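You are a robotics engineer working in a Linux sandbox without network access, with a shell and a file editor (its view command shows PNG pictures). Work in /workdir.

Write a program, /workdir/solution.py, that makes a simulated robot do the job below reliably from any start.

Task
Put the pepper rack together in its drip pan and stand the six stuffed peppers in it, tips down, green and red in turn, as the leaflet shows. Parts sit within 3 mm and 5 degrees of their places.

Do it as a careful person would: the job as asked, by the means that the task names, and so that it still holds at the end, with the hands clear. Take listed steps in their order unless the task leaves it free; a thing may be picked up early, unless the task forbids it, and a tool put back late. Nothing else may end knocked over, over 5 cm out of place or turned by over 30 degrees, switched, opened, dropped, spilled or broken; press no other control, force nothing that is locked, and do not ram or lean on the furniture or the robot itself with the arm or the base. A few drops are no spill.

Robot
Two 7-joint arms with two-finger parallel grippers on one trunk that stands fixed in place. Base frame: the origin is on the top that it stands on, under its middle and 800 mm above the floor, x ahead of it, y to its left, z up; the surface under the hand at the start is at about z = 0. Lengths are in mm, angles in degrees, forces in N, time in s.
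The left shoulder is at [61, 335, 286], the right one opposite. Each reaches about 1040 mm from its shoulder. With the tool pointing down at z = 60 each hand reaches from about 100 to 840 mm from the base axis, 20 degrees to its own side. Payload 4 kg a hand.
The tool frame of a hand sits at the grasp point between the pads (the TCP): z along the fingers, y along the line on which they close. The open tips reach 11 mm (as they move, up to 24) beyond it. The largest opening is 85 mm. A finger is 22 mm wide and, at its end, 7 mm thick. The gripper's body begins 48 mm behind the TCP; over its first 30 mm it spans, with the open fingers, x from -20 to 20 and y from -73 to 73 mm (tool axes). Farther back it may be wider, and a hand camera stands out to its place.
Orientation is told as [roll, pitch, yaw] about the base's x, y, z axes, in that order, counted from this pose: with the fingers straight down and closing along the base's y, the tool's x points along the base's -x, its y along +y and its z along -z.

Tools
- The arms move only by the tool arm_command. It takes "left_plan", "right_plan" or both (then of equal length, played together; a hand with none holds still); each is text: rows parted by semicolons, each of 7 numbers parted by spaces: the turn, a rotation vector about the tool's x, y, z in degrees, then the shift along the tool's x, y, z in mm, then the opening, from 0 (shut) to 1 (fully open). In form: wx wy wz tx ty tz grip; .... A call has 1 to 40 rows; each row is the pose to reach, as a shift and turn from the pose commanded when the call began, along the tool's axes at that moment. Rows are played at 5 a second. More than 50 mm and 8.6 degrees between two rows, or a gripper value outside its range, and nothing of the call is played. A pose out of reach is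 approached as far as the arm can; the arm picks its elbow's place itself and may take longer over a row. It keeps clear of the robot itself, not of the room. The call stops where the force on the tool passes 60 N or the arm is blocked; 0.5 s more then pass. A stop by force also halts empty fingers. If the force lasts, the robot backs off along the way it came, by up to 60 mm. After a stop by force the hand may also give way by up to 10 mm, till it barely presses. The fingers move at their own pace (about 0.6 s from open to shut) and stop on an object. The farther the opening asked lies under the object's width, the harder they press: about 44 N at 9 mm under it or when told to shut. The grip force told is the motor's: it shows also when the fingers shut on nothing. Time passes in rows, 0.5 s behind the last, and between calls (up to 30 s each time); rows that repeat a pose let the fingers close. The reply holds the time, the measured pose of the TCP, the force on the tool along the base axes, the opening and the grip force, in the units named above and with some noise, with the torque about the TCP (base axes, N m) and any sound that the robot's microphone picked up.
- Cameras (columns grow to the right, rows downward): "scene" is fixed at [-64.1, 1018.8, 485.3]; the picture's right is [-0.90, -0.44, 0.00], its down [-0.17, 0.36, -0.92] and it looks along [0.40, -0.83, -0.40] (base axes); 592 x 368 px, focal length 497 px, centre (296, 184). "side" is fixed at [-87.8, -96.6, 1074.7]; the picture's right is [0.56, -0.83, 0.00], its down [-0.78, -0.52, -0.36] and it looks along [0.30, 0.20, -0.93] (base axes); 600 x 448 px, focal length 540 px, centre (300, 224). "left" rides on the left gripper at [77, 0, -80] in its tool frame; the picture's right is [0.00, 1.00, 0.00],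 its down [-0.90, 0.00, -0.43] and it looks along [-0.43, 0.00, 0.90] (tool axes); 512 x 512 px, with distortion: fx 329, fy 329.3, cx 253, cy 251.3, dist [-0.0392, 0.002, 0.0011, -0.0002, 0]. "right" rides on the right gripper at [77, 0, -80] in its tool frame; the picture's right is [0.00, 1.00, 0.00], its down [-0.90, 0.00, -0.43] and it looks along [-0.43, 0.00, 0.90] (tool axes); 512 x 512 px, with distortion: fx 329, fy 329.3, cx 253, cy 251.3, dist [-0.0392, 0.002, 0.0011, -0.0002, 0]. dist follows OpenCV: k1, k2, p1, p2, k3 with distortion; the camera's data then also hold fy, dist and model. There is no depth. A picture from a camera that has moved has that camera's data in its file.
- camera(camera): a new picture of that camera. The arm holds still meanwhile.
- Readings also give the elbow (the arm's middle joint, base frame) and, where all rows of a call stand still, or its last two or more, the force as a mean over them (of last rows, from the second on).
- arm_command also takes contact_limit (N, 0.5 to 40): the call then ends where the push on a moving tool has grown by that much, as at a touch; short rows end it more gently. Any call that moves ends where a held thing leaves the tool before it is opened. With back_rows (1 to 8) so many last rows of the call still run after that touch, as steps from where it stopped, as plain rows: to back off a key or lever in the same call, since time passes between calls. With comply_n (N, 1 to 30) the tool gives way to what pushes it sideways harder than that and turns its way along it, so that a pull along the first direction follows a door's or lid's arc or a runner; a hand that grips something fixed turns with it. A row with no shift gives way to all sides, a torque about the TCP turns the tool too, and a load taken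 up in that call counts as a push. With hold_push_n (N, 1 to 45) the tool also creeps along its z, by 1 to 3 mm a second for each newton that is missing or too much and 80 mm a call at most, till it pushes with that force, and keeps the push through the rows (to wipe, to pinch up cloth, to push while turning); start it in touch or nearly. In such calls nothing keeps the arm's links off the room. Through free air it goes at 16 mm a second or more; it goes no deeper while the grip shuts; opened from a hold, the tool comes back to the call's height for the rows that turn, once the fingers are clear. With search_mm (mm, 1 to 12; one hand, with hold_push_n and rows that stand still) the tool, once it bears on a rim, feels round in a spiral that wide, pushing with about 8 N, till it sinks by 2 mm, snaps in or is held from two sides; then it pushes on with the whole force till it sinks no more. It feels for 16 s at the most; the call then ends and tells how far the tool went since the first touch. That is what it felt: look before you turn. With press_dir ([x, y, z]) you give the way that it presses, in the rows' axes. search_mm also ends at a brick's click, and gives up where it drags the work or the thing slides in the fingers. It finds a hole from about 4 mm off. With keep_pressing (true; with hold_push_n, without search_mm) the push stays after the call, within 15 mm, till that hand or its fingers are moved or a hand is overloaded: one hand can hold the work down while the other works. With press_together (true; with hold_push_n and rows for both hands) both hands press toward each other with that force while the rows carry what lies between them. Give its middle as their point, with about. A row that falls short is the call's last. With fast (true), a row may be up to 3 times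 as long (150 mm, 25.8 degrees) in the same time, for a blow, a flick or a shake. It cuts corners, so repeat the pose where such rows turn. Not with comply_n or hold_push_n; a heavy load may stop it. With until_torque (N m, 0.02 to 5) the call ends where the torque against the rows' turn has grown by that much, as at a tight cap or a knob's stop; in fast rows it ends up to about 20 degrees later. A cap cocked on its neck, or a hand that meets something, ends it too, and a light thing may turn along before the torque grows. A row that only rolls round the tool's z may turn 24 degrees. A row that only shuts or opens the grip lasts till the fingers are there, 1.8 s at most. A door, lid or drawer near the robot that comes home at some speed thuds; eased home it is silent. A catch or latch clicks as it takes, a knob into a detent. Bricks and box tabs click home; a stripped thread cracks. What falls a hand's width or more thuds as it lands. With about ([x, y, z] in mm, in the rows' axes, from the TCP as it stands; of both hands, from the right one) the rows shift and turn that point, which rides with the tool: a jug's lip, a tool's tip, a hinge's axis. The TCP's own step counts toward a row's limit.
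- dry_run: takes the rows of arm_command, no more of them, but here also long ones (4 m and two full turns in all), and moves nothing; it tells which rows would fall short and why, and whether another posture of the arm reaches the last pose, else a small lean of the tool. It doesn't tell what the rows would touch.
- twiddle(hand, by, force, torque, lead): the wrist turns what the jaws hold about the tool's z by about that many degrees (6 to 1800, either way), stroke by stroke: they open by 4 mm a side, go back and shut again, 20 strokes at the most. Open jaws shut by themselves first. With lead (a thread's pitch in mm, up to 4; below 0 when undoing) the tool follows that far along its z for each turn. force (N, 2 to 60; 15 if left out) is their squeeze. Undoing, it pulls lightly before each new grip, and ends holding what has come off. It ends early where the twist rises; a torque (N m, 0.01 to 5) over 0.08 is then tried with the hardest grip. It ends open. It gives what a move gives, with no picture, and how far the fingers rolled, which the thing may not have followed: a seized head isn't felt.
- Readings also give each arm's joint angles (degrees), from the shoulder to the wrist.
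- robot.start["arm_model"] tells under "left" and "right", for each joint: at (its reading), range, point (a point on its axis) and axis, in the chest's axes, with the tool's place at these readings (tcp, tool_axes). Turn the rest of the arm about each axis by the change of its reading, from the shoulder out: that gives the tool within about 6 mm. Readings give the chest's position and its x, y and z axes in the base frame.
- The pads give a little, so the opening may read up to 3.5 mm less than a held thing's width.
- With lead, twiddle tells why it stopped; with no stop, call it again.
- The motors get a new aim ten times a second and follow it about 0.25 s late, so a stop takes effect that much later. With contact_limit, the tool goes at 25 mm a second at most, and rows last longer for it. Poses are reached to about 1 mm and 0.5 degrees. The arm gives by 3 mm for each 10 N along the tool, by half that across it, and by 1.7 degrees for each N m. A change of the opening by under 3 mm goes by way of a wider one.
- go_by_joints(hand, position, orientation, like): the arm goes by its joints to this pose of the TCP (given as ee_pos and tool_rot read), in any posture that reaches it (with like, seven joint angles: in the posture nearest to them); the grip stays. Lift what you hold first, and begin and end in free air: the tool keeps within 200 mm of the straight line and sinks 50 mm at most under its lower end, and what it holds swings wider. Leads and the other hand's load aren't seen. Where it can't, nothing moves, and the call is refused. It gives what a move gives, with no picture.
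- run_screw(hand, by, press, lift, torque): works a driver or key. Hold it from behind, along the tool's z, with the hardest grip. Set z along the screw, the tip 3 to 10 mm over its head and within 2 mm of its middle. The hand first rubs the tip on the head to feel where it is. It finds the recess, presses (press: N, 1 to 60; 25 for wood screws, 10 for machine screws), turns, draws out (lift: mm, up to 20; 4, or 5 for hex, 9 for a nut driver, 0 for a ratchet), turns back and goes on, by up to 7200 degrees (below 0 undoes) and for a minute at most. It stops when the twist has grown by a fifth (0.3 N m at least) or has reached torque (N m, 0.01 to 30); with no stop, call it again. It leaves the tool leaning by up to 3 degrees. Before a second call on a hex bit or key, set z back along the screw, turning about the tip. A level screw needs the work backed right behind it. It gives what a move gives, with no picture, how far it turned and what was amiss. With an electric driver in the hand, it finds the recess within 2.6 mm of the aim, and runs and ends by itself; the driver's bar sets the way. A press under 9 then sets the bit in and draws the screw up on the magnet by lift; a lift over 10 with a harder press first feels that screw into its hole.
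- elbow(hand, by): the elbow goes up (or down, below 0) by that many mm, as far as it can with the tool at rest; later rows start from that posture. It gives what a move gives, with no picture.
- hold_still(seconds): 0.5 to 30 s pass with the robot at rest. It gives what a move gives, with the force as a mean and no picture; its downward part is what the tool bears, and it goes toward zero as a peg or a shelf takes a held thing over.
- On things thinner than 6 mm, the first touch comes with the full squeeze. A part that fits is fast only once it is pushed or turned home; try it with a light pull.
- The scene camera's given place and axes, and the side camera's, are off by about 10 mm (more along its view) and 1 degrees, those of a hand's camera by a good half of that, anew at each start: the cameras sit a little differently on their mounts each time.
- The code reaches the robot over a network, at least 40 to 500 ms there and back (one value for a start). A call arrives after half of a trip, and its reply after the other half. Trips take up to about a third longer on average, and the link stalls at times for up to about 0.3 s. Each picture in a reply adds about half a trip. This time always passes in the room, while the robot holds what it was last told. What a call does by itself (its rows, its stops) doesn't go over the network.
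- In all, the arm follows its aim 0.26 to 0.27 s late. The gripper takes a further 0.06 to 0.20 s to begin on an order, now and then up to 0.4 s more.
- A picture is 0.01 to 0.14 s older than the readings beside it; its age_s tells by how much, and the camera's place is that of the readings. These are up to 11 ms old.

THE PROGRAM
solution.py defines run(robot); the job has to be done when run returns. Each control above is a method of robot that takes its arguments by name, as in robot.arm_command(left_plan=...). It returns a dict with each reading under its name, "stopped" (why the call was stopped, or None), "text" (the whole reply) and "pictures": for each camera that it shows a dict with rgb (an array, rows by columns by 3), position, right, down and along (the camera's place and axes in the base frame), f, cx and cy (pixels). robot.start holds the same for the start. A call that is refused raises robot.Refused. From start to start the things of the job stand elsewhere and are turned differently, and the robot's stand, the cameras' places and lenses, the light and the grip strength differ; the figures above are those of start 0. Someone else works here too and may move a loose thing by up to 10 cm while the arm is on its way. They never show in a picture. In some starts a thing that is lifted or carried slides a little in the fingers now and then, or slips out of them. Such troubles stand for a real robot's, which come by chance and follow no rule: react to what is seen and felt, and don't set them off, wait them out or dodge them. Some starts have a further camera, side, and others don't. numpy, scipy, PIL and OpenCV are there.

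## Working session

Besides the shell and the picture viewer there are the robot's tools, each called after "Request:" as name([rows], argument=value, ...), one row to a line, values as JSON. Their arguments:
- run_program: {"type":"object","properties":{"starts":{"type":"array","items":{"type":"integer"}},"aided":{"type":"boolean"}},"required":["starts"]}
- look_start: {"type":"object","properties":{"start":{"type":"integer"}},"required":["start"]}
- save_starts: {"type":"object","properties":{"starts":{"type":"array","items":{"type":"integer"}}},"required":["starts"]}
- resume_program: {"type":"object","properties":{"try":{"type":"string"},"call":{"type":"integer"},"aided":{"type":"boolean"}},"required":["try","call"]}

Start 0 reads:
time_s: 0.0
left_ee_pos: [445.5, 114.3, 261.9]
left_tool_rot: [0.0, 0.0, 0.0]
left_ft_force: [-0.5, 0.6, 0.5]
left_wrist_torque: [0.01, 0.01, 0.01]
left_width: 85.3
left_finger_force: 0.1
left_joint angles: [7.0, 23.8, -32.2, 89.0, 13.1, 71.0, 138.7]
left_elbow: [228.2, 315.8, 672.6]
right_ee_pos: [426.5, -171.8, 336.5]
right_tool_rot: [0.0, 0.0, 0.0]
right_ft_force: [-0.2, 0.2, -0.1]
right_wrist_torque: [0.03, -0.03, -0.01]
right_width: 85.0
right_finger_force: 0.0
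right_joint angles: [-10.4, 17.3, -45.7, 86.0, 12.4, 81.9, 144.2]
right_elbow: [174.3, -360.7, 689.1]
chest position: [0.1, -0.2, 285.8]
chest axes: [[1.0, -0.0004, 0.0], [0.0004, 1.0, 0.0], [0.0, 0.0, 1.0]]
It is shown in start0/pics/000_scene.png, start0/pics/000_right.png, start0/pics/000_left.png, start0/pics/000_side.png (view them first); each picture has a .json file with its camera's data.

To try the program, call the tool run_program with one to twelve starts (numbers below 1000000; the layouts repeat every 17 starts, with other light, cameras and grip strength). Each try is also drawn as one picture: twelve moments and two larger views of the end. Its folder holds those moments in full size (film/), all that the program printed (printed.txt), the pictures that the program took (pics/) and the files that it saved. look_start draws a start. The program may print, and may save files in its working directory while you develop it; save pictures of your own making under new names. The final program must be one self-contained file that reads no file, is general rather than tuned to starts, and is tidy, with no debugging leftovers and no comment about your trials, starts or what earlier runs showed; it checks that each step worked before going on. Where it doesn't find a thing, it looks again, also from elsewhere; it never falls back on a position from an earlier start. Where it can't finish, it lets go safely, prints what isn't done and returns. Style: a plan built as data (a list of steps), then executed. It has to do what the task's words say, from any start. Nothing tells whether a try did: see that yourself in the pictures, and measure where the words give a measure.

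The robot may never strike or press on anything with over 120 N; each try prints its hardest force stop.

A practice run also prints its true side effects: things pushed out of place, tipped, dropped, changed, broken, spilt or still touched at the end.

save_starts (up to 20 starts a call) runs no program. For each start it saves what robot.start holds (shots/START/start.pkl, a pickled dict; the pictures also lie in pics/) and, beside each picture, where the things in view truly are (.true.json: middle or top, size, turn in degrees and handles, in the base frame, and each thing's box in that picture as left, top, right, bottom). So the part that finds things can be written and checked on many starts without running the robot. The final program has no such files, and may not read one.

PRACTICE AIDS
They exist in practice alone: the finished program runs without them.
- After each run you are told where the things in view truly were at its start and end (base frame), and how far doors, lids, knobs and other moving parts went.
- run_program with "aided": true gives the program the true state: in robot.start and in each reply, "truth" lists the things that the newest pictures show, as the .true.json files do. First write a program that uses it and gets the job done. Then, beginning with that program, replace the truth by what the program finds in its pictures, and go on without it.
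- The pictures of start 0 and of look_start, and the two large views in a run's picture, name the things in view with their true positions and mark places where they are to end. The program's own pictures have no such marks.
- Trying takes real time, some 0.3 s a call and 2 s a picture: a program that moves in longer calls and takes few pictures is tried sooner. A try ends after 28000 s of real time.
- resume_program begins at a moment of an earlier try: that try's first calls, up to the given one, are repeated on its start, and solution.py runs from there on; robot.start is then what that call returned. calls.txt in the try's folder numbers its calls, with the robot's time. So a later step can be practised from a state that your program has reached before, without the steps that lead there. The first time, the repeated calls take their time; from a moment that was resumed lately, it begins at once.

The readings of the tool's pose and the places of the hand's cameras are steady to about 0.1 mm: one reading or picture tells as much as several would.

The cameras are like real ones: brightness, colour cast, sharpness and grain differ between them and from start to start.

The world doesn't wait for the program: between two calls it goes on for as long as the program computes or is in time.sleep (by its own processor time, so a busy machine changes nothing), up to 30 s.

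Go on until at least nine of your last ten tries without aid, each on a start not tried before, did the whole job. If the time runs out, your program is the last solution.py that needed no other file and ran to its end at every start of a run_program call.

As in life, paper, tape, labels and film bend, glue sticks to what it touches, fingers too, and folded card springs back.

```bash
cd /workdir && ls -laR . | head -60 && cat start0/pics/*.json | head -150
```

```text
.:
total 16
drwxr-xr-x  4 agent agent 4096 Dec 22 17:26 .
drwxr-xr-x 22 root  root  4096 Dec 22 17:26 ..
drwxr-xr-x  2 agent agent 4096 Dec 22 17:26 pics
drwxr-xr-x  3 agent agent 4096 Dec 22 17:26 start0

./pics:
total 8
drwxr-xr-x 2 agent agent 4096 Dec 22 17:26 .
drwxr-xr-x 4 agent agent 4096 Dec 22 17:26 ..

./start0:
total 12
drwxr-xr-x 3 agent agent 4096 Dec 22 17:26 .
drwxr-xr-x 4 agent agent 4096 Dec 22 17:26 ..
drwxr-xr-x 2 agent agent 4096 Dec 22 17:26 pics

./start0/pics:
total 1312
drwxr-xr-x 2 agent agent   4096 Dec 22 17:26 .
drwxr-xr-x 3 agent agent   4096 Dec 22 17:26 ..
-rw-r--r-- 1 agent agent    272 Jan  1  1970 000_left.json
-rw-r--r-- 1 agent agent 278816 Jan  1  1970 000_left.png
-rw-r--r-- 1 agent agent    271 Jan  1  1970 000_right.json
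-rw-r--r-- 1 agent agent 303906 Jan  1  1970 000_right.png
-rw-r--r-- 1 agent agent    196 Jan  1  1970 000_scene.json
-rw-r--r-- 1 agent agent 323242 Jan  1  1970 000_scene.png
-rw-r--r-- 1 agent agent    194 Jan  1  1970 000_side.json
-rw-r--r-- 1 agent agent 402939 Jan  1  1970 000_side.png
{"position": [367.9, 114.0, 341.8], "right": [0.0016, 1.0, -0.0018], "down": [0.9031, -0.0007, 0.4294], "along": [0.4294, -0.0023, -0.9031], "f": 329.0, "cx": 253.0, "cy": 251.3, "fy": 329.3, "dist": [-0.0392, 0.002, 0.0011, -0.0002, 0], "model": "radial", "age_s": 0.129}{"position": [349.7, -171.5, 416.2], "right": [0.0016, 1.0, -0.0019], "down": [0.903, -0.0007, 0.4295], "along": [0.4295, -0.0025, -0.903], "f": 329.0, "cx": 253.0, "cy": 251.3, "fy": 329.3, "dist": [-0.0392, 0.002, 0.0011, -0.0002, 0], "model": "radial", "age_s": 0.122}{"position": [-64.1, 1018.8, 485.3], "right": [-0.9001, -0.4356, 0.0], "down": [-0.1723, 0.356, -0.9185], "along": [0.4001, -0.8267, -0.3955], "f": 496.9, "cx": 296.0, "cy": 184.0, "age_s": 0.118}{"position": [-87.8, -96.6, 1074.7], "right": [0.5557, -0.8314, 0.0], "down": [-0.7757, -0.5184, -0.36], "along": [0.2993, 0.2001, -0.9329], "f": 540.5, "cx": 300.0, "cy": 224.0, "age_s": 0.102}
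```

View /workdir/start0/pics/000_scene.png

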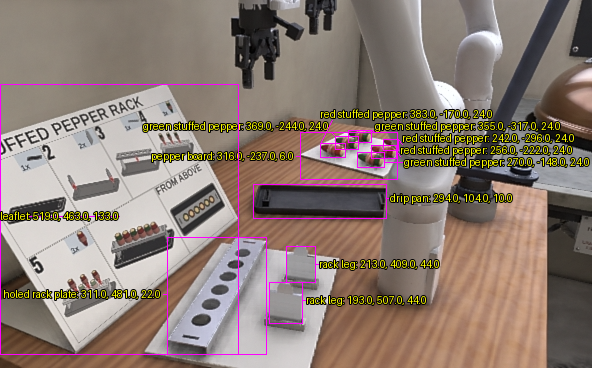

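View /workdir/start0/pics/000_right.png

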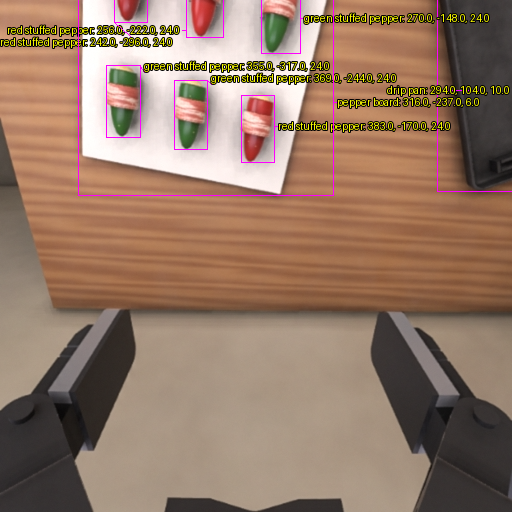

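View /workdir/start0/pics/000_left.png

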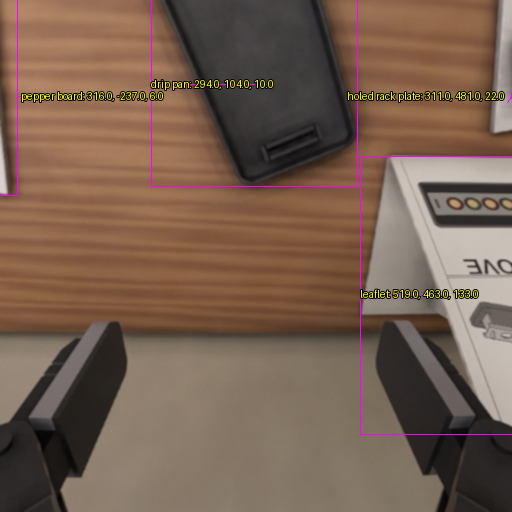

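View /workdir/start0/pics/000_side.png

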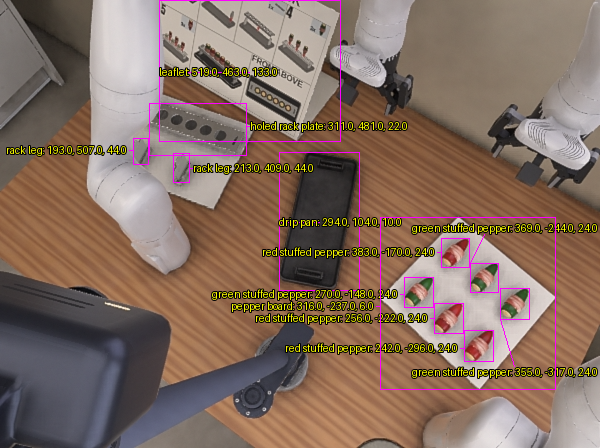

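Request:
save_starts(starts=[0,1,2,3,4,5,6,7,8,9,10,11,12,13,14,15,16])

```text
shots/0: start.pkl, pics/000_scene.true.json, pics/000_right.true.json, pics/000_left.true.json, pics/000_side.true.json
shots/1: start.pkl, pics/000_scene.true.json, pics/000_right.true.json, pics/000_left.true.json, pics/000_side.true.json
shots/2: start.pkl, pics/000_scene.true.json, pics/000_right.true.json, pics/000_left.true.json, pics/000_side.true.json
shots/3: start.pkl, pics/000_scene.true.json, pics/000_right.true.json, pics/000_left.true.json, pics/000_side.true.json
shots/4: start.pkl, pics/000_scene.true.json, pics/000_right.true.json, pics/000_left.true.json, pics/000_side.true.json
shots/5: start.pkl, pics/000_scene.true.json, pics/000_right.true.json, pics/000_left.true.json, pics/000_side.true.json
shots/6: start.pkl, pics/000_scene.true.json, pics/000_right.true.json, pics/000_left.true.json, pics/000_side.true.json
shots/7: start.pkl, pics/000_scene.true.json, pics/000_right.true.json, pics/000_left.true.json, pics/000_side.true.json
shots/8: start.pkl, pics/000_scene.true.json, pics/000_right.true.json, pics/000_left.true.json, pics/000_side.true.json
shots/9: start.pkl, pics/000_scene.true.json, pics/000_right.true.json, pics/000_left.true.json, pics/000_side.true.json
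shots/10: start.pkl, pics/000_scene.true.json, pics/000_right.true.json, pics/000_left.true.json, pics/000_side.true.json
shots/11: start.pkl, pics/000_scene.true.json, pics/000_right.true.json, pics/000_left.true.json, pics/000_side.true.json
shots/12: start.pkl, pics/000_scene.true.json, pics/000_right.true.json, pics/000_left.true.json, pics/000_side.true.json
shots/13: start.pkl, pics/000_scene.true.json, pics/000_right.true.json, pics/000_left.true.json, pics/000_side.true.json
shots/14: start.pkl, pics/000_scene.true.json, pics/000_right.true.json, pics/000_left.true.json, pics/000_side.true.json
shots/15: start.pkl, pics/000_scene.true.json, pics/000_right.true.json, pics/000_left.true.json, pics/000_side.true.json
shots/16: start.pkl, pics/000_scene.true.json, pics/000_right.true.json, pics/000_left.true.json, pics/000_side.true.json
```

```bash
cd /workdir && ls -R shots | head -40; nproc; free -g; python3 -c "import numpy,scipy,cv2,PIL,sys;print(sys.version,numpy.__version__,scipy.__version__,cv2.__version__,PIL.__version__)"; pip list 2>/dev/null
```

```text
shots:
0
1
10
11
12
13
14
15
16
2
3
4
5
6
7
8
9

shots/0:
pics
start.pkl

shots/0/pics:
000_left.json
000_left.png
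000_left.true.json
000_right.json
000_right.png
000_right.true.json
000_scene.json
000_scene.png
000_scene.true.json
000_side.json
000_side.png
000_side.true.json

shots/1:
pics
start.pkl
2
               total        used        free      shared  buff/cache   available
Mem:               3           0           3           0           0           3
Swap:              0           0           0
3.13.15 (main, Aug  5 2026, 12:25:43) [GCC 15.3.0] 2.3.5 1.16.1 4.12.0 12.3.0
```

```bash
cd /workdir && cat shots/0/pics/000_scene.true.json; echo; cat shots/0/pics/000_side.true.json; echo; python3 -c "
import pickle
d=pickle.load(open('shots/0/start.pkl','rb'))
for k,v in d.items():
    if k=='pictures':
        for c,p in v.items(): print(c,{a:(b if a!='rgb' else b.shape) for a,b in p.items()})
    else: print(k,':',v)
"
```

```text
{"time_s": 0.0, "things": [{"name": "drip pan", "centre": [294.0, 104.0, 10.0], "size": [300.0, 120.0, 19.0], "yaw": -157.0, "tilt": 0, "foot_top_z": [0.0, 19.0], "box": [253, 184, 386, 218]}, {"name": "rack leg", "centre": [193.0, 507.0, 44.0], "size": [4.0, 46.0, 72.0], "yaw": -78.0, "tilt": 0, "foot_top_z": [8.0, 80.0], "box": [269, 282, 302, 323]}, {"name": "rack leg", "centre": [213.0, 409.0, 44.0], "size": [4.0, 46.0, 72.0], "yaw": -78.0, "tilt": 0, "foot_top_z": [8.0, 80.0], "box": [286, 246, 315, 282]}, {"name": "holed rack plate", "centre": [311.0, 481.0, 22.0], "size": [276.0, 56.0, 12.0], "yaw": -78.0, "tilt": 0, "foot_top_z": [16.0, 28.0], "box": [167, 237, 266, 354]}, {"name": "green stuffed pepper", "centre": [270.0, -148.0, 24.0], "size": [33.0, 33.0, 73.0], "yaw": -101.0, "tilt": 90, "foot_top_z": [5.0, 44.0], "box": [357, 152, 384, 167]}, {"name": "red stuffed pepper", "centre": [256.0, -222.0, 24.0], "size": [33.0, 33.0, 73.0], "yaw":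 -101.0, "tilt": 90, "foot_top_z": [5.0, 44.0], "box": [371, 145, 396, 158]}, {"name": "green stuffed pepper", "centre": [369.0, -244.0, 24.0], "size": [33.0, 33.0, 73.0], "yaw": -101.0, "tilt": 90, "foot_top_z": [5.0, 44.0], "box": [335, 136, 358, 149]}, {"name": "red stuffed pepper", "centre": [242.0, -296.0, 24.0], "size": [33.0, 33.0, 73.0], "yaw": -101.0, "tilt": 90, "foot_top_z": [5.0, 44.0], "box": [383, 139, 398, 150]}, {"name": "green stuffed pepper", "centre": [355.0, -317.0, 24.0], "size": [33.0, 33.0, 73.0], "yaw": -101.0, "tilt": 90, "foot_top_z": [5.0, 44.0], "box": [348, 130, 371, 142]}, {"name": "red stuffed pepper", "centre": [383.0, -170.0, 24.0], "size": [33.0, 33.0, 73.0], "yaw": -101.0, "tilt": 90, "foot_top_z": [5.0, 44.0], "box": [320, 143, 345, 157]}, {"name": "pepper board", "centre": [316.0, -237.0, 6.0], "size": [250.0, 250.0, 11.0], "yaw": -101.0, "tilt": 0, "foot_top_z": [0.0, 11.0], "box": [300, 132, 397, 179]}, {"name": "leaflet", "centre": [519.0, 463.0, 133.0], "size": [420.0, 193.0, 265.0], "yaw": -90.0, "tilt": 0, "foot_top_z": [0.0, 265.0], "box": [0, 84, 238, 354]}]}
{"time_s": 0.0, "things": [{"name": "drip pan", "centre": [294.0, 104.0, 10.0], "size": [300.0, 120.0, 19.0], "yaw": -157.0, "tilt": 0, "foot_top_z": [0.0, 19.0], "box": [279, 152, 359, 290]}, {"name": "rack leg", "centre": [193.0, 507.0, 44.0], "size": [4.0, 46.0, 72.0], "yaw": -78.0, "tilt": 0, "foot_top_z": [8.0, 80.0], "box": [133, 138, 148, 164]}, {"name": "rack leg", "centre": [213.0, 409.0, 44.0], "size": [4.0, 46.0, 72.0], "yaw": -78.0, "tilt": 0, "foot_top_z": [8.0, 80.0], "box": [173, 153, 189, 182]}, {"name": "holed rack plate", "centre": [311.0, 481.0, 22.0], "size": [276.0, 56.0, 12.0], "yaw": -78.0, "tilt": 0, "foot_top_z": [16.0, 28.0], "box": [149, 103, 246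, 155]}, {"name": "green stuffed pepper", "centre": [270.0, -148.0, 24.0], "size": [33.0, 33.0, 73.0], "yaw": -101.0, "tilt": 90, "foot_top_z": [5.0, 44.0], "box": [404, 277, 433, 307]}, {"name": "red stuffed pepper", "centre": [256.0, -222.0, 24.0], "size": [33.0, 33.0, 73.0], "yaw": -101.0, "tilt": 90, "foot_top_z": [5.0, 44.0], "box": [434, 303, 463, 333]}, {"name": "green stuffed pepper", "centre": [369.0, -244.0, 24.0], "size": [33.0, 33.0, 73.0], "yaw": -101.0, "tilt": 90, "foot_top_z": [5.0, 44.0], "box": [470, 263, 498, 292]}, {"name": "red stuffed pepper", "centre": [242.0, -296.0, 24.0], "size": [33.0, 33.0, 73.0], "yaw": -101.0, "tilt": 90, "foot_top_z": [5.0, 44.0], "box": [464, 330, 493, 361]}, {"name": "green stuffed pepper", "centre": [355.0, -317.0, 24.0], "size": [33.0, 33.0, 73.0], "yaw": -101.0, "tilt": 90, "foot_top_z": [5.0, 44.0], "box": [500, 288, 529, 319]}, {"name": "red stuffed pepper", "centre": [383.0, -170.0, 24.0], "size": [33.0, 33.0, 73.0], "yaw": -101.0, "tilt": 90, "foot_top_z": [5.0, 44.0], "box": [441, 238, 469, 267]}, {"name": "pepper board", "centre": [316.0, -237.0, 6.0], "size": [250.0, 250.0, 11.0], "yaw": -101.0, "tilt": 0, "foot_top_z": [0.0, 11.0], "box": [380, 217, 555, 389]}, {"name": "leaflet", "centre": [519.0, 463.0, 133.0], "size": [420.0, 193.0, 265.0], "yaw": -90.0, "tilt": 0, "foot_top_z": [0.0, 265.0], "box": [159, 0, 340, 141]}]}
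stopped : None
text : time_s: 0.0
left_ee_pos: [445.5, 114.3, 261.9]
left_tool_rot: [0.0, 0.0, 0.0]
left_ft_force: [-0.5, 0.6, 0.5]
left_wrist_torque: [0.01, 0.01, 0.01]
left_width: 85.3
left_finger_force: 0.1
left_joint angles: [7.0, 23.8, -32.2, 89.0, 13.1, 71.0, 138.7]
left_elbow: [228.2, 315.8, 672.6]
right_ee_pos: [426.5, -171.8, 336.5]
right_tool_rot: [0.0, 0.0, 0.0]
right_ft_force: [-0.2, 0.2, -0.1]
right_wrist_torque: [0.03, -0.03, -0.01]
right_width: 85.0
right_finger_force: 0.0
right_joint angles: [-10.4, 17.3, -45.7, 86.0, 12.4, 81.9, 144.2]
right_elbow: [174.3, -360.7, 689.1]
chest position: [0.1, -0.2, 285.8]
chest axes: [[1.0, -0.0004, 0.0], [0.0004, 1.0, 0.0], [0.0, 0.0, 1.0]]
time_s : 0.0
left_ee_pos : [445.5, 114.3, 261.9]
left_tool_rot : [0.0, 0.0, 0.0]
left_ft_force : [-0.5, 0.6, 0.5]
left_wrist_torque : [0.01, 0.01, 0.01]
left_width : 85.3
left_finger_force : 0.1
left_joint angles : [7.0, 23.8, -32.2, 89.0, 13.1, 71.0, 138.7]
left_elbow : [228.2, 315.8, 672.6]
right_ee_pos : [426.5, -171.8, 336.5]
right_tool_rot : [0.0, 0.0, 0.0]
right_ft_force : [-0.2, 0.2, -0.1]
right_wrist_torque : [0.03, -0.03, -0.01]
right_width : 85.0
right_finger_force : 0.0
right_joint angles : [-10.4, 17.3, -45.7, 86.0, 12.4, 81.9, 144.2]
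right_elbow : [174.3, -360.7, 689.1]
chest position : [0.1, -0.2, 285.8]
chest axes : [[1.0, -0.0004, 0.0], [0.0004, 1.0, 0.0], [0.0, 0.0, 1.0]]
scene {'position': array([ -64.1, 1018.8,  485.3]), 'right': array([-0.9001, -0.4356,  0.    ]), 'down': array([-0.1723,  0.356 , -0.9185]), 'along': array([ 0.4001, -0.8267, -0.3955]), 'f': 496.9, 'cx': 296.0, 'cy': 184.0, 'age_s': 0.118, 'rgb': (368, 592, 3)}
right {'position': array([ 349.7, -171.5,  416.2]), 'right': array([ 0.0016,  1.    , -0.0019]), 'down': array([ 9.030e-01, -7.000e-04,  4.295e-01]), 'along': array([ 0.4295, -0.0025, -0.903 ]), 'f': 329.0, 'cx': 253.0, 'cy': 251.3, 'fy': 329.3, 'dist': array([-0.0392,  0.002 ,  0.0011, -0.0002,  0.    ]), 'model': 'radial', 'age_s': 0.122, 'rgb': (512, 512, 3)}
left {'position': array([367.9, 114. , 341.8]), 'right': array([ 0.0016,  1.    , -0.0018]), 'down': array([ 9.031e-01, -7.000e-04,  4.294e-01]), 'along': array([ 0.4294, -0.0023, -0.9031]), 'f': 329.0, 'cx': 253.0, 'cy': 251.3, 'fy': 329.3, 'dist': array([-0.0392,  0.002 ,  0.0011, -0.0002,  0.    ]), 'model': 'radial', 'age_s': 0.129, 'rgb': (512, 512, 3)}
side {'position': array([ -87.8,  -96.6, 1074.7]), 'right': array([ 0.5557, -0.8314,  0.    ]), 'down': array([-0.7757, -0.5184, -0.36  ]), 'along': array([ 0.2993,  0.2001, -0.9329]), 'f': 540.5, 'cx': 300.0, 'cy': 224.0, 'age_s': 0.102, 'rgb': (448, 600, 3)}
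arm_model : {'left': {'at': [7.0, 23.78, -32.22, 89.01, 13.14, 71.03, 138.7], 'range': [[-175.0, 175.0], [-126.0, 126.0], [-175.0, 175.0], [2.0, 145.0], [-175.0, 175.0], [-117.0, 117.0], [-175.0, 175.0]], 'point': [[60.0, 330.0, -128.3], [60.7, 335.3, 0.0], [145.6, 331.3, 192.6], [226.1, 316.0, 386.5], [370.3, 180.9, 320.1], [445.5, 114.6, 285.6], [445.3, 114.5, 118.2]], 'axis': [[0.0, 0.0, -1.0], [0.1219, 0.9925, 0.0], [0.4002, -0.0492, 0.9151], [0.5875, 0.7802, -0.215], [0.7102, -0.6244, -0.3251], [0.6603, 0.751, 0.0], [-0.0001, 0.0, -1.0]], 'slides': [False, False, False, False, False, False, False], 'tcp': [445.3, 114.5, -23.9], 'tool_axes': [[-1.0, 0.0003, 0.0001], [0.0003, 1.0, 0.0], [-0.0001, 0.0, -1.0]]}, 'right': {'at': [-10.38, 17.3, -45.67, 85.99, 12.4, 81.89, 144.24], 'range': [[-175.0, 175.0], [-126.0, 126.0], [-175.0, 175.0], [2.0, 145.0], [-175.0, 175.0], [-117.0, 117.0], [-175.0, 175.0]], 'point': [[60.0, -330.0, -128.3], [59.0, -335.3, 0.0], [119.4, -352.8, 200.9], [177.5, -358.9, 403.1], [341.5, -233.3, 375.1], [426.6, -171.9, 360.2], [426.5, -171.7, 192.8]], 'axis': [[0.0, 0.0, 1.0], [0.1801, 0.9836, 0.0], [-0.2926, 0.0536, -0.9547], [-0.5458, 0.8104, 0.2128], [-0.8037, -0.5782, 0.1407], [-0.584, 0.8118, 0.0001], [-0.0003, -0.0003, 1.0]], 'slides': [False, False, False, False, False, False, False], 'tcp': [426.6, -171.6, 50.7], 'tool_axes': [[-1.0, 0.0004, -0.0003], [0.0004, 1.0, 0.0003], [0.0003, 0.0003, -1.0]]}}
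```

```bash
cd /workdir && mkdir -p tools view && cat > tools/truth_table.py <<'EOF'
import json,glob,pickle,sys,os
for s in sorted(int(x) for x in os.listdir('shots')):
    th={}
    for f in glob.glob(f'shots/{s}/pics/*.true.json'):
        for t in json.load(open(f))['things']:
            th[(t['name'],tuple(t['centre']))]=t
    d=pickle.load(open(f'shots/{s}/start.pkl','rb'))
    print('==',s,list(d['pictures']),d['left_ee_pos'],d['left_tool_rot'],d['right_ee_pos'],d['right_tool_rot'],d['chest position'], d['left_width'])
    for k in sorted(th):
        t=th[k]
        print('   ',t['name'],t['centre'],t['size'],t['yaw'],t['tilt'],t['foot_top_z'])
EOF
python3 tools/truth_table.py | head -130
```

```text
== 0 ['scene', 'right', 'left', 'side'] [445.5, 114.3, 261.9] [0.0, 0.0, 0.0] [426.5, -171.8, 336.5] [0.0, 0.0, 0.0] [0.1, -0.2, 285.8] 85.3
    drip pan [294.0, 104.0, 10.0] [300.0, 120.0, 19.0] -157.0 0 [0.0, 19.0]
    green stuffed pepper [270.0, -148.0, 24.0] [33.0, 33.0, 73.0] -101.0 90 [5.0, 44.0]
    green stuffed pepper [355.0, -317.0, 24.0] [33.0, 33.0, 73.0] -101.0 90 [5.0, 44.0]
    green stuffed pepper [369.0, -244.0, 24.0] [33.0, 33.0, 73.0] -101.0 90 [5.0, 44.0]
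    holed rack plate [311.0, 481.0, 22.0] [276.0, 56.0, 12.0] -78.0 0 [16.0, 28.0]
    leaflet [519.0, 463.0, 133.0] [420.0, 193.0, 265.0] -90.0 0 [0.0, 265.0]
    pepper board [316.0, -237.0, 6.0] [250.0, 250.0, 11.0] -101.0 0 [0.0, 11.0]
    rack leg [193.0, 507.0, 44.0] [4.0, 46.0, 72.0] -78.0 0 [8.0, 80.0]
    rack leg [213.0, 409.0, 44.0] [4.0, 46.0, 72.0] -78.0 0 [8.0, 80.0]
    red stuffed pepper [242.0, -296.0, 24.0] [33.0, 33.0, 73.0] -101.0 90 [5.0, 44.0]
    red stuffed pepper [256.0, -222.0, 24.0] [33.0, 33.0, 73.0] -101.0 90 [5.0, 44.0]
    red stuffed pepper [383.0, -170.0, 24.0] [33.0, 33.0, 73.0] -101.0 90 [5.0, 44.0]
== 1 ['scene', 'right', 'left', 'side'] [431.5, 159.3, 321.2] [0.0, 0.0, 0.0] [483.5, -248.2, 258.3] [0.0, -0.1, -0.1] [0.0, 0.2, 285.8] 85.0
    drip pan [354.0, 120.0, 10.0] [300.0, 120.0, 19.0] 135.0 0 [0.0, 19.0]
    green stuffed pepper [365.0, -150.0, 24.0] [33.0, 33.0, 73.0] -94.0 90 [5.0, 44.0]
    green stuffed pepper [468.0, -309.0, 24.0] [33.0, 33.0, 73.0] -94.0 90 [5.0, 44.0]
    green stuffed pepper [474.0, -234.0, 24.0] [33.0, 33.0, 73.0] -94.0 90 [5.0, 44.0]
    holed rack plate [442.0, 477.0, 22.0] [276.0, 56.0, 12.0] -92.0 0 [16.0, 28.0]
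    leaflet [632.0, 483.0, 133.0] [420.0, 193.0, 265.0] -87.0 0 [0.0, 265.0]
    pepper board [421.0, -233.0, 6.0] [250.0, 250.0, 11.0] -94.0 0 [0.0, 11.0]
    rack leg [331.0, 431.0, 44.0] [4.0, 46.0, 72.0] -92.0 0 [8.0, 80.0]
    rack leg [334.0, 531.0, 44.0] [4.0, 46.0, 72.0] -92.0 0 [8.0, 80.0]
    red stuffed pepper [354.0, -300.0, 24.0] [33.0, 33.0, 73.0] -94.0 90 [5.0, 44.0]
    red stuffed pepper [360.0, -225.0, 24.0] [33.0, 33.0, 73.0] -94.0 90 [5.0, 44.0]
    red stuffed pepper [480.0, -159.0, 24.0] [33.0, 33.0, 73.0] -94.0 90 [5.0, 44.0]
== 2 ['scene', 'right', 'left', 'side'] [434.5, 150.3, 311.2] [0.0, 0.0, 0.0] [475.9, -262.6, 256.6] [0.0, 0.0, 0.0] [0.2, 0.1, 285.8] 85.1
    drip pan [450.0, 89.0, 10.0] [300.0, 120.0, 19.0] -176.0 0 [0.0, 19.0]
    green stuffed pepper [279.0, -185.0, 24.0] [33.0, 33.0, 73.0] -113.0 90 [5.0, 44.0]
    green stuffed pepper [327.0, -368.0, 24.0] [33.0, 33.0, 73.0] -113.0 90 [5.0, 44.0]
    green stuffed pepper [356.0, -299.0, 24.0] [33.0, 33.0, 73.0] -113.0 90 [5.0, 44.0]
    holed rack plate [369.0, 433.0, 22.0] [276.0, 56.0, 12.0] -86.0 0 [16.0, 28.0]
    leaflet [577.0, 416.0, 133.0] [420.0, 193.0, 265.0] -90.0 0 [0.0, 265.0]
    pepper board [306.0, -281.0, 6.0] [250.0, 250.0, 11.0] -113.0 0 [0.0, 11.0]
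    rack board [319.0, 429.0, 13.0] [290.0, 220.0, 26.0] -86.0 0 [0.0, 26.0]
    rack leg [256.0, 475.0, 44.0] [4.0, 46.0, 72.0] -86.0 0 [8.0, 80.0]
    rack leg [262.0, 376.0, 44.0] [4.0, 46.0, 72.0] -86.0 0 [8.0, 80.0]
    red stuffed pepper [221.0, -323.0, 24.0] [33.0, 33.0, 73.0] -113.0 90 [5.0, 44.0]
    red stuffed pepper [250.0, -254.0, 24.0] [33.0, 33.0, 73.0] -113.0 90 [5.0, 44.0]
    red stuffed pepper [385.0, -230.0, 24.0] [33.0, 33.0, 73.0] -113.0 90 [5.0, 44.0]
== 3 ['scene', 'right', 'left', 'side'] [537.3, 80.0, 299.1] [0.0, 0.0, 0.0] [432.7, -329.3, 269.5] [0.0, 0.0, -0.1] [-0.1, -0.0, 285.9] 85.2
    drip pan [289.0, 66.0, 10.0] [300.0, 120.0, 19.0] -10.0 0 [0.0, 19.0]
    green stuffed pepper [259.0, -188.0, 24.0] [33.0, 33.0, 73.0] -103.0 90 [5.0, 44.0]
    green stuffed pepper [338.0, -360.0, 24.0] [33.0, 33.0, 73.0] -103.0 90 [5.0, 44.0]
    green stuffed pepper [355.0, -287.0, 24.0] [33.0, 33.0, 73.0] -103.0 90 [5.0, 44.0]
    holed rack plate [350.0, 358.0, 22.0] [276.0, 56.0, 12.0] -84.0 0 [16.0, 28.0]
    leaflet [551.0, 406.0, 133.0] [420.0, 193.0, 265.0] -88.0 0 [0.0, 265.0]
    pepper board [302.0, -278.0, 6.0] [250.0, 250.0, 11.0] -103.0 0 [0.0, 11.0]
    rack leg [236.0, 396.0, 44.0] [4.0, 46.0, 72.0] -84.0 0 [8.0, 80.0]
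    rack leg [247.0, 296.0, 44.0] [4.0, 46.0, 72.0] -84.0 0 [8.0, 80.0]
    red stuffed pepper [226.0, -335.0, 24.0] [33.0, 33.0, 73.0] -103.0 90 [5.0, 44.0]
    red stuffed pepper [242.0, -262.0, 24.0] [33.0, 33.0, 73.0] -103.0 90 [5.0, 44.0]
    red stuffed pepper [371.0, -213.0, 24.0] [33.0, 33.0, 73.0] -103.0 90 [5.0, 44.0]
== 4 ['scene', 'right', 'left', 'side'] [447.3, 106.4, 263.6] [0.0, 0.0, 0.0] [443.0, -315.3, 283.0] [0.0, 0.0, -0.1] [0.0, -0.2, 285.8] 85.2
    drip pan [431.0, 6.0, 10.0] [300.0, 120.0, 19.0] 131.0 0 [0.0, 19.0]
    green stuffed pepper [334.0, -248.0, 24.0] [33.0, 33.0, 73.0] -84.0 90 [5.0, 44.0]
    green stuffed pepper [456.0, -311.0, 24.0] [33.0, 33.0, 73.0] -84.0 90 [5.0, 44.0]
    green stuffed pepper [463.0, -386.0, 24.0] [33.0, 33.0, 73.0] -84.0 90 [5.0, 44.0]
    holed rack plate [320.0, 485.0, 10.0] [276.0, 56.0, 12.0] 176.0 9 [0.0, 20.0]
    leaflet [592.0, 390.0, 133.0] [420.0, 193.0, 265.0] -90.0 0 [0.0, 265.0]
    pepper board [403.0, -320.0, 6.0] [250.0, 250.0, 11.0] -84.0 0 [0.0, 11.0]
    rack board [348.0, 350.0, 13.0] [290.0, 220.0, 26.0] -95.0 0 [0.0, 26.0]
    rack leg [284.0, 306.0, 44.0] [4.0, 46.0, 72.0] -95.0 0 [8.0, 80.0]
    rack leg [293.0, 406.0, 44.0] [4.0, 46.0, 72.0] -95.0 0 [8.0, 80.0]
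    red stuffed pepper [341.0, -323.0, 24.0] [33.0, 33.0, 73.0] -84.0 90 [5.0, 44.0]
    red stuffed pepper [349.0, -397.0, 24.0] [33.0, 33.0, 73.0] -84.0 90 [5.0, 44.0]
    red stuffed pepper [448.0, -237.0, 24.0] [33.0, 33.0, 73.0] -84.0 90 [5.0, 44.0]
== 5 ['scene', 'right', 'left', 'side'] [425.9, 172.9, 267.9] [0.0, 0.0, 0.0] [425.9, -173.4, 314.4] [0.0, 0.0, 0.0] [-0.0, -0.1, 285.8] 85.4
    drip pan [457.0, 79.0, 10.0] [300.0, 120.0, 19.0] -179.0 0 [0.0, 19.0]
    green stuffed pepper [430.0, -124.0, 24.0] [33.0, 33.0, 73.0] -120.0 90 [5.0, 44.0]
    green stuffed pepper [456.0, -311.0, 24.0] [33.0, 33.0, 73.0] -120.0 90 [5.0, 44.0]
    green stuffed pepper [493.0, -246.0, 24.0] [33.0, 33.0, 73.0] -120.0 90 [5.0, 44.0]
    holed rack plate [430.0, 373.0, 22.0] [276.0, 56.0, 12.0] -102.0 0 [16.0, 28.0]
    leaflet [637.0, 485.0, 133.0] [420.0, 193.0, 265.0] -89.0 0 [0.0, 265.0]
    pepper board [446.0, -222.0, 6.0] [250.0, 250.0, 11.0] -120.0 0 [0.0, 11.0]
    rack board [381.0, 383.0, 13.0] [290.0, 220.0, 26.0] -102.0 0 [0.0, 26.0]
    rack leg [312.0, 347.0, 44.0] [4.0, 46.0, 72.0] -102.0 0 [8.0, 80.0]
    rack leg [333.0, 445.0, 44.0] [4.0, 46.0, 72.0] -102.0 0 [8.0, 80.0]
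    red stuffed pepper [356.0, -254.0, 24.0] [33.0, 33.0, 73.0] -120.0 90 [5.0, 44.0]
    red stuffed pepper [393.0, -189.0, 24.0] [33.0, 33.0, 73.0] -120.0 90 [5.0, 44.0]
    red stuffed pepper [530.0, -181.0, 24.0] [33.0, 33.0, 73.0] -120.0 90 [5.0, 44.0]
== 6 ['scene', 'right', 'left', 'side'] [415.7, 196.9, 280.5] [0.0, 0.0, 0.0] [479.2, -256.6, 304.3] [0.0, -0.1, -0.1] [0.0, -0.1, 285.9] 85.4
    drip pan [247.0, 102.0, 10.0] [300.0, 120.0, 19.0] -138.0 0 [0.0, 19.0]
    green stuffed pepper [284.0, -143.0, 24.0] [33.0, 33.0, 73.0] -100.0 90 [5.0, 44.0]
    green stuffed pepper [373.0, -310.0, 24.0] [33.0, 33.0, 73.0] -100.0 90 [5.0, 44.0]
    green stuffed pepper [385.0, -236.0, 24.0] [33.0, 33.0, 73.0] -100.0 90 [5.0, 44.0]
    holed rack plate [347.0, 477.0, 22.0] [276.0, 56.0, 12.0] -88.0 0 [16.0, 28.0]
    leaflet [544.0, 465.0, 133.0] [420.0, 193.0, 265.0] -89.0 0 [0.0, 265.0]
    pepper board [332.0, -231.0, 6.0] [250.0, 250.0, 11.0] -100.0 0 [0.0, 11.0]
    rack board [298.0, 475.0, 13.0] [290.0, 220.0, 26.0] -88.0 0 [0.0, 26.0]
    rack leg [236.0, 523.0, 44.0] [4.0, 46.0, 72.0] -88.0 0 [8.0, 80.0]
    rack leg [239.0, 423.0, 44.0] [4.0, 46.0, 72.0] -88.0 0 [8.0, 80.0]
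    red stuffed pepper [259.0, -291.0, 24.0] [33.0, 33.0, 73.0] -100.0 90 [5.0, 44.0]
    red stuffed pepper [272.0, -217.0, 24.0] [33.0, 33.0, 73.0] -100.0 90 [5.0, 44.0]
    red stuffed pepper [398.0, -162.0, 24.0] [33.0, 33.0, 73.0] -100.0 90 [5.0, 44.0]
== 7 ['scene', 'right', 'left', 'side'] [441.1, 130.3, 309.9] [0.0, 0.0, 0.0] [465.8, -280.6, 295.8] [0.0, 0.0, -0.1] [0.2, -0.1, 285.9] 85.2
    drip pan [371.0, 71.0, 10.0] [300.0, 120.0, 19.0] -5.0 0 [0.0, 19.0]
    green stuffed pepper [229.0, -208.0, 24.0] [33.0, 33.0, 73.0] -73.0 90 [5.0, 44.0]
    green stuffed pepper [361.0, -247.0, 24.0] [33.0, 33.0, 73.0] -73.0 90 [5.0, 44.0]
    green stuffed pepper [383.0, -319.0, 24.0] [33.0, 33.0, 73.0] -73.0 90 [5.0, 44.0]
    holed rack plate [214.0, 202.0, 6.0] [276.0, 56.0, 12.0] 175.0 0 [0.0, 12.0]
    leaflet [553.0, 436.0, 133.0] [420.0, 193.0, 265.0] -90.0 0 [0.0, 265.0]
    pepper board [311.0, -265.0, 6.0] [250.0, 250.0, 11.0] -73.0 0 [0.0, 11.0]
    rack board [298.0, 409.0, 13.0] [290.0, 220.0, 26.0] -85.0 0 [0.0, 26.0]
    rack leg [233.0, 453.0, 44.0] [4.0, 46.0, 72.0] -85.0 0 [8.0, 80.0]
    rack leg [243.0, 354.0, 44.0] [4.0, 46.0, 72.0] -85.0 0 [8.0, 80.0]
    red stuffed pepper [251.0, -280.0, 24.0] [33.0, 33.0, 73.0] -73.0 90 [5.0, 44.0]
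    red stuffed pepper [273.0, -352.0, 24.0] [33.0, 33.0, 73.0] -73.0 90 [5.0, 44.0]
    red stuffed pepper [340.0, -175.0, 24.0] [33.0, 33.0, 73.0] -73.0 90 [5.0, 44.0]
== 8 ['scene', 'right', 'left', 'side'] [374.9, 30.6, 272.0] [0.0, 0.0, 0.0] [453.8, -299.3, 257.8] [0.0, -0.1, -0.1] [0.2, 0.1, 286.0] 85.3
    drip pan [505.0, 51.0, 10.0] [300.0, 120.0, 19.0] 158.0 0 [0.0, 19.0]
    green stuffed pepper [277.0, -256.0, 24.0] [33.0, 33.0, 73.0] -88.0 90 [5.0, 44.0]
    green stuffed pepper [395.0, -327.0, 24.0] [33.0, 33.0, 73.0] -88.0 90 [5.0, 44.0]
    green stuffed pepper [398.0, -402.0, 24.0] [33.0, 33.0, 73.0] -88.0 90 [5.0, 44.0]
    holed rack plate [434.0, 360.0, 22.0] [276.0, 56.0, 12.0] -94.0 0 [16.0, 28.0]
    pepper board [342.0, -332.0, 6.0] [250.0, 250.0, 11.0] -88.0 0 [0.0, 11.0]
    rack board [384.0, 364.0, 13.0] [290.0, 220.0, 26.0] -94.0 0 [0.0, 26.0]
    rack leg [321.0, 318.0, 44.0] [4.0, 46.0, 72.0] -94.0 0 [8.0, 80.0]
    rack leg [328.0, 418.0, 44.0] [4.0, 46.0, 72.0] -94.0 0 [8.0, 80.0]
    red stuffed pepper [280.0, -331.0, 24.0] [33.0, 33.0, 73.0] -88.0 90 [5.0, 44.0]
    red stuffed pepper [283.0, -406.0, 24.0] [33.0, 33.0, 73.0] -88.0 90 [5.0, 44.0]
    red stuffed pepper [392.0, -252.0, 24.0] [33.0, 33.0, 73.0] -88.0 90 [5.0, 44.0]
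== 9 ['scene', 'right', 'left', 'side'] [445.0, 116.1, 242.5] [0.0, 0.0, 0.0] [476.5, -261.8, 306.7] [0.0, -0.1, -0.1] [0.0, 0.0, 285.9] 85.1
    drip pan [396.0, 36.0, 10.0] [300.0, 120.0, 19.0] 147.0 0 [0.0, 19.0]
    green stuffed pepper [323.0, -210.0, 24.0] [33.0, 33.0, 73.0] -86.0 90 [5.0, 44.0]
    green stuffed pepper [443.0, -278.0, 24.0] [33.0, 33.0, 73.0] -86.0 90 [5.0, 44.0]
    green stuffed pepper [447.0, -353.0, 24.0] [33.0, 33.0, 73.0] -86.0 90 [5.0, 44.0]
    holed rack plate [349.0, 442.0, 22.0] [276.0, 56.0, 12.0] -77.0 0 [16.0, 28.0]
    leaflet [570.0, 417.0, 133.0] [420.0, 193.0, 265.0] -87.0 0 [0.0, 265.0]
    pepper board [390.0, -284.0, 6.0] [250.0, 250.0, 11.0] -86.0 0 [0.0, 11.0]Exception ignored on flushing sys.stdout:
BrokenPipeError: [Errno 32] Broken pipe
```

```bash
cd /workdir && python3 -c "
from PIL import Image
im=Image.open('shots/0/pics/000_scene.png').crop((0,70,360,368)).resize((1440,1192),Image.LANCZOS); im.save('view/a.png')
"
```

```text
(no output)
```

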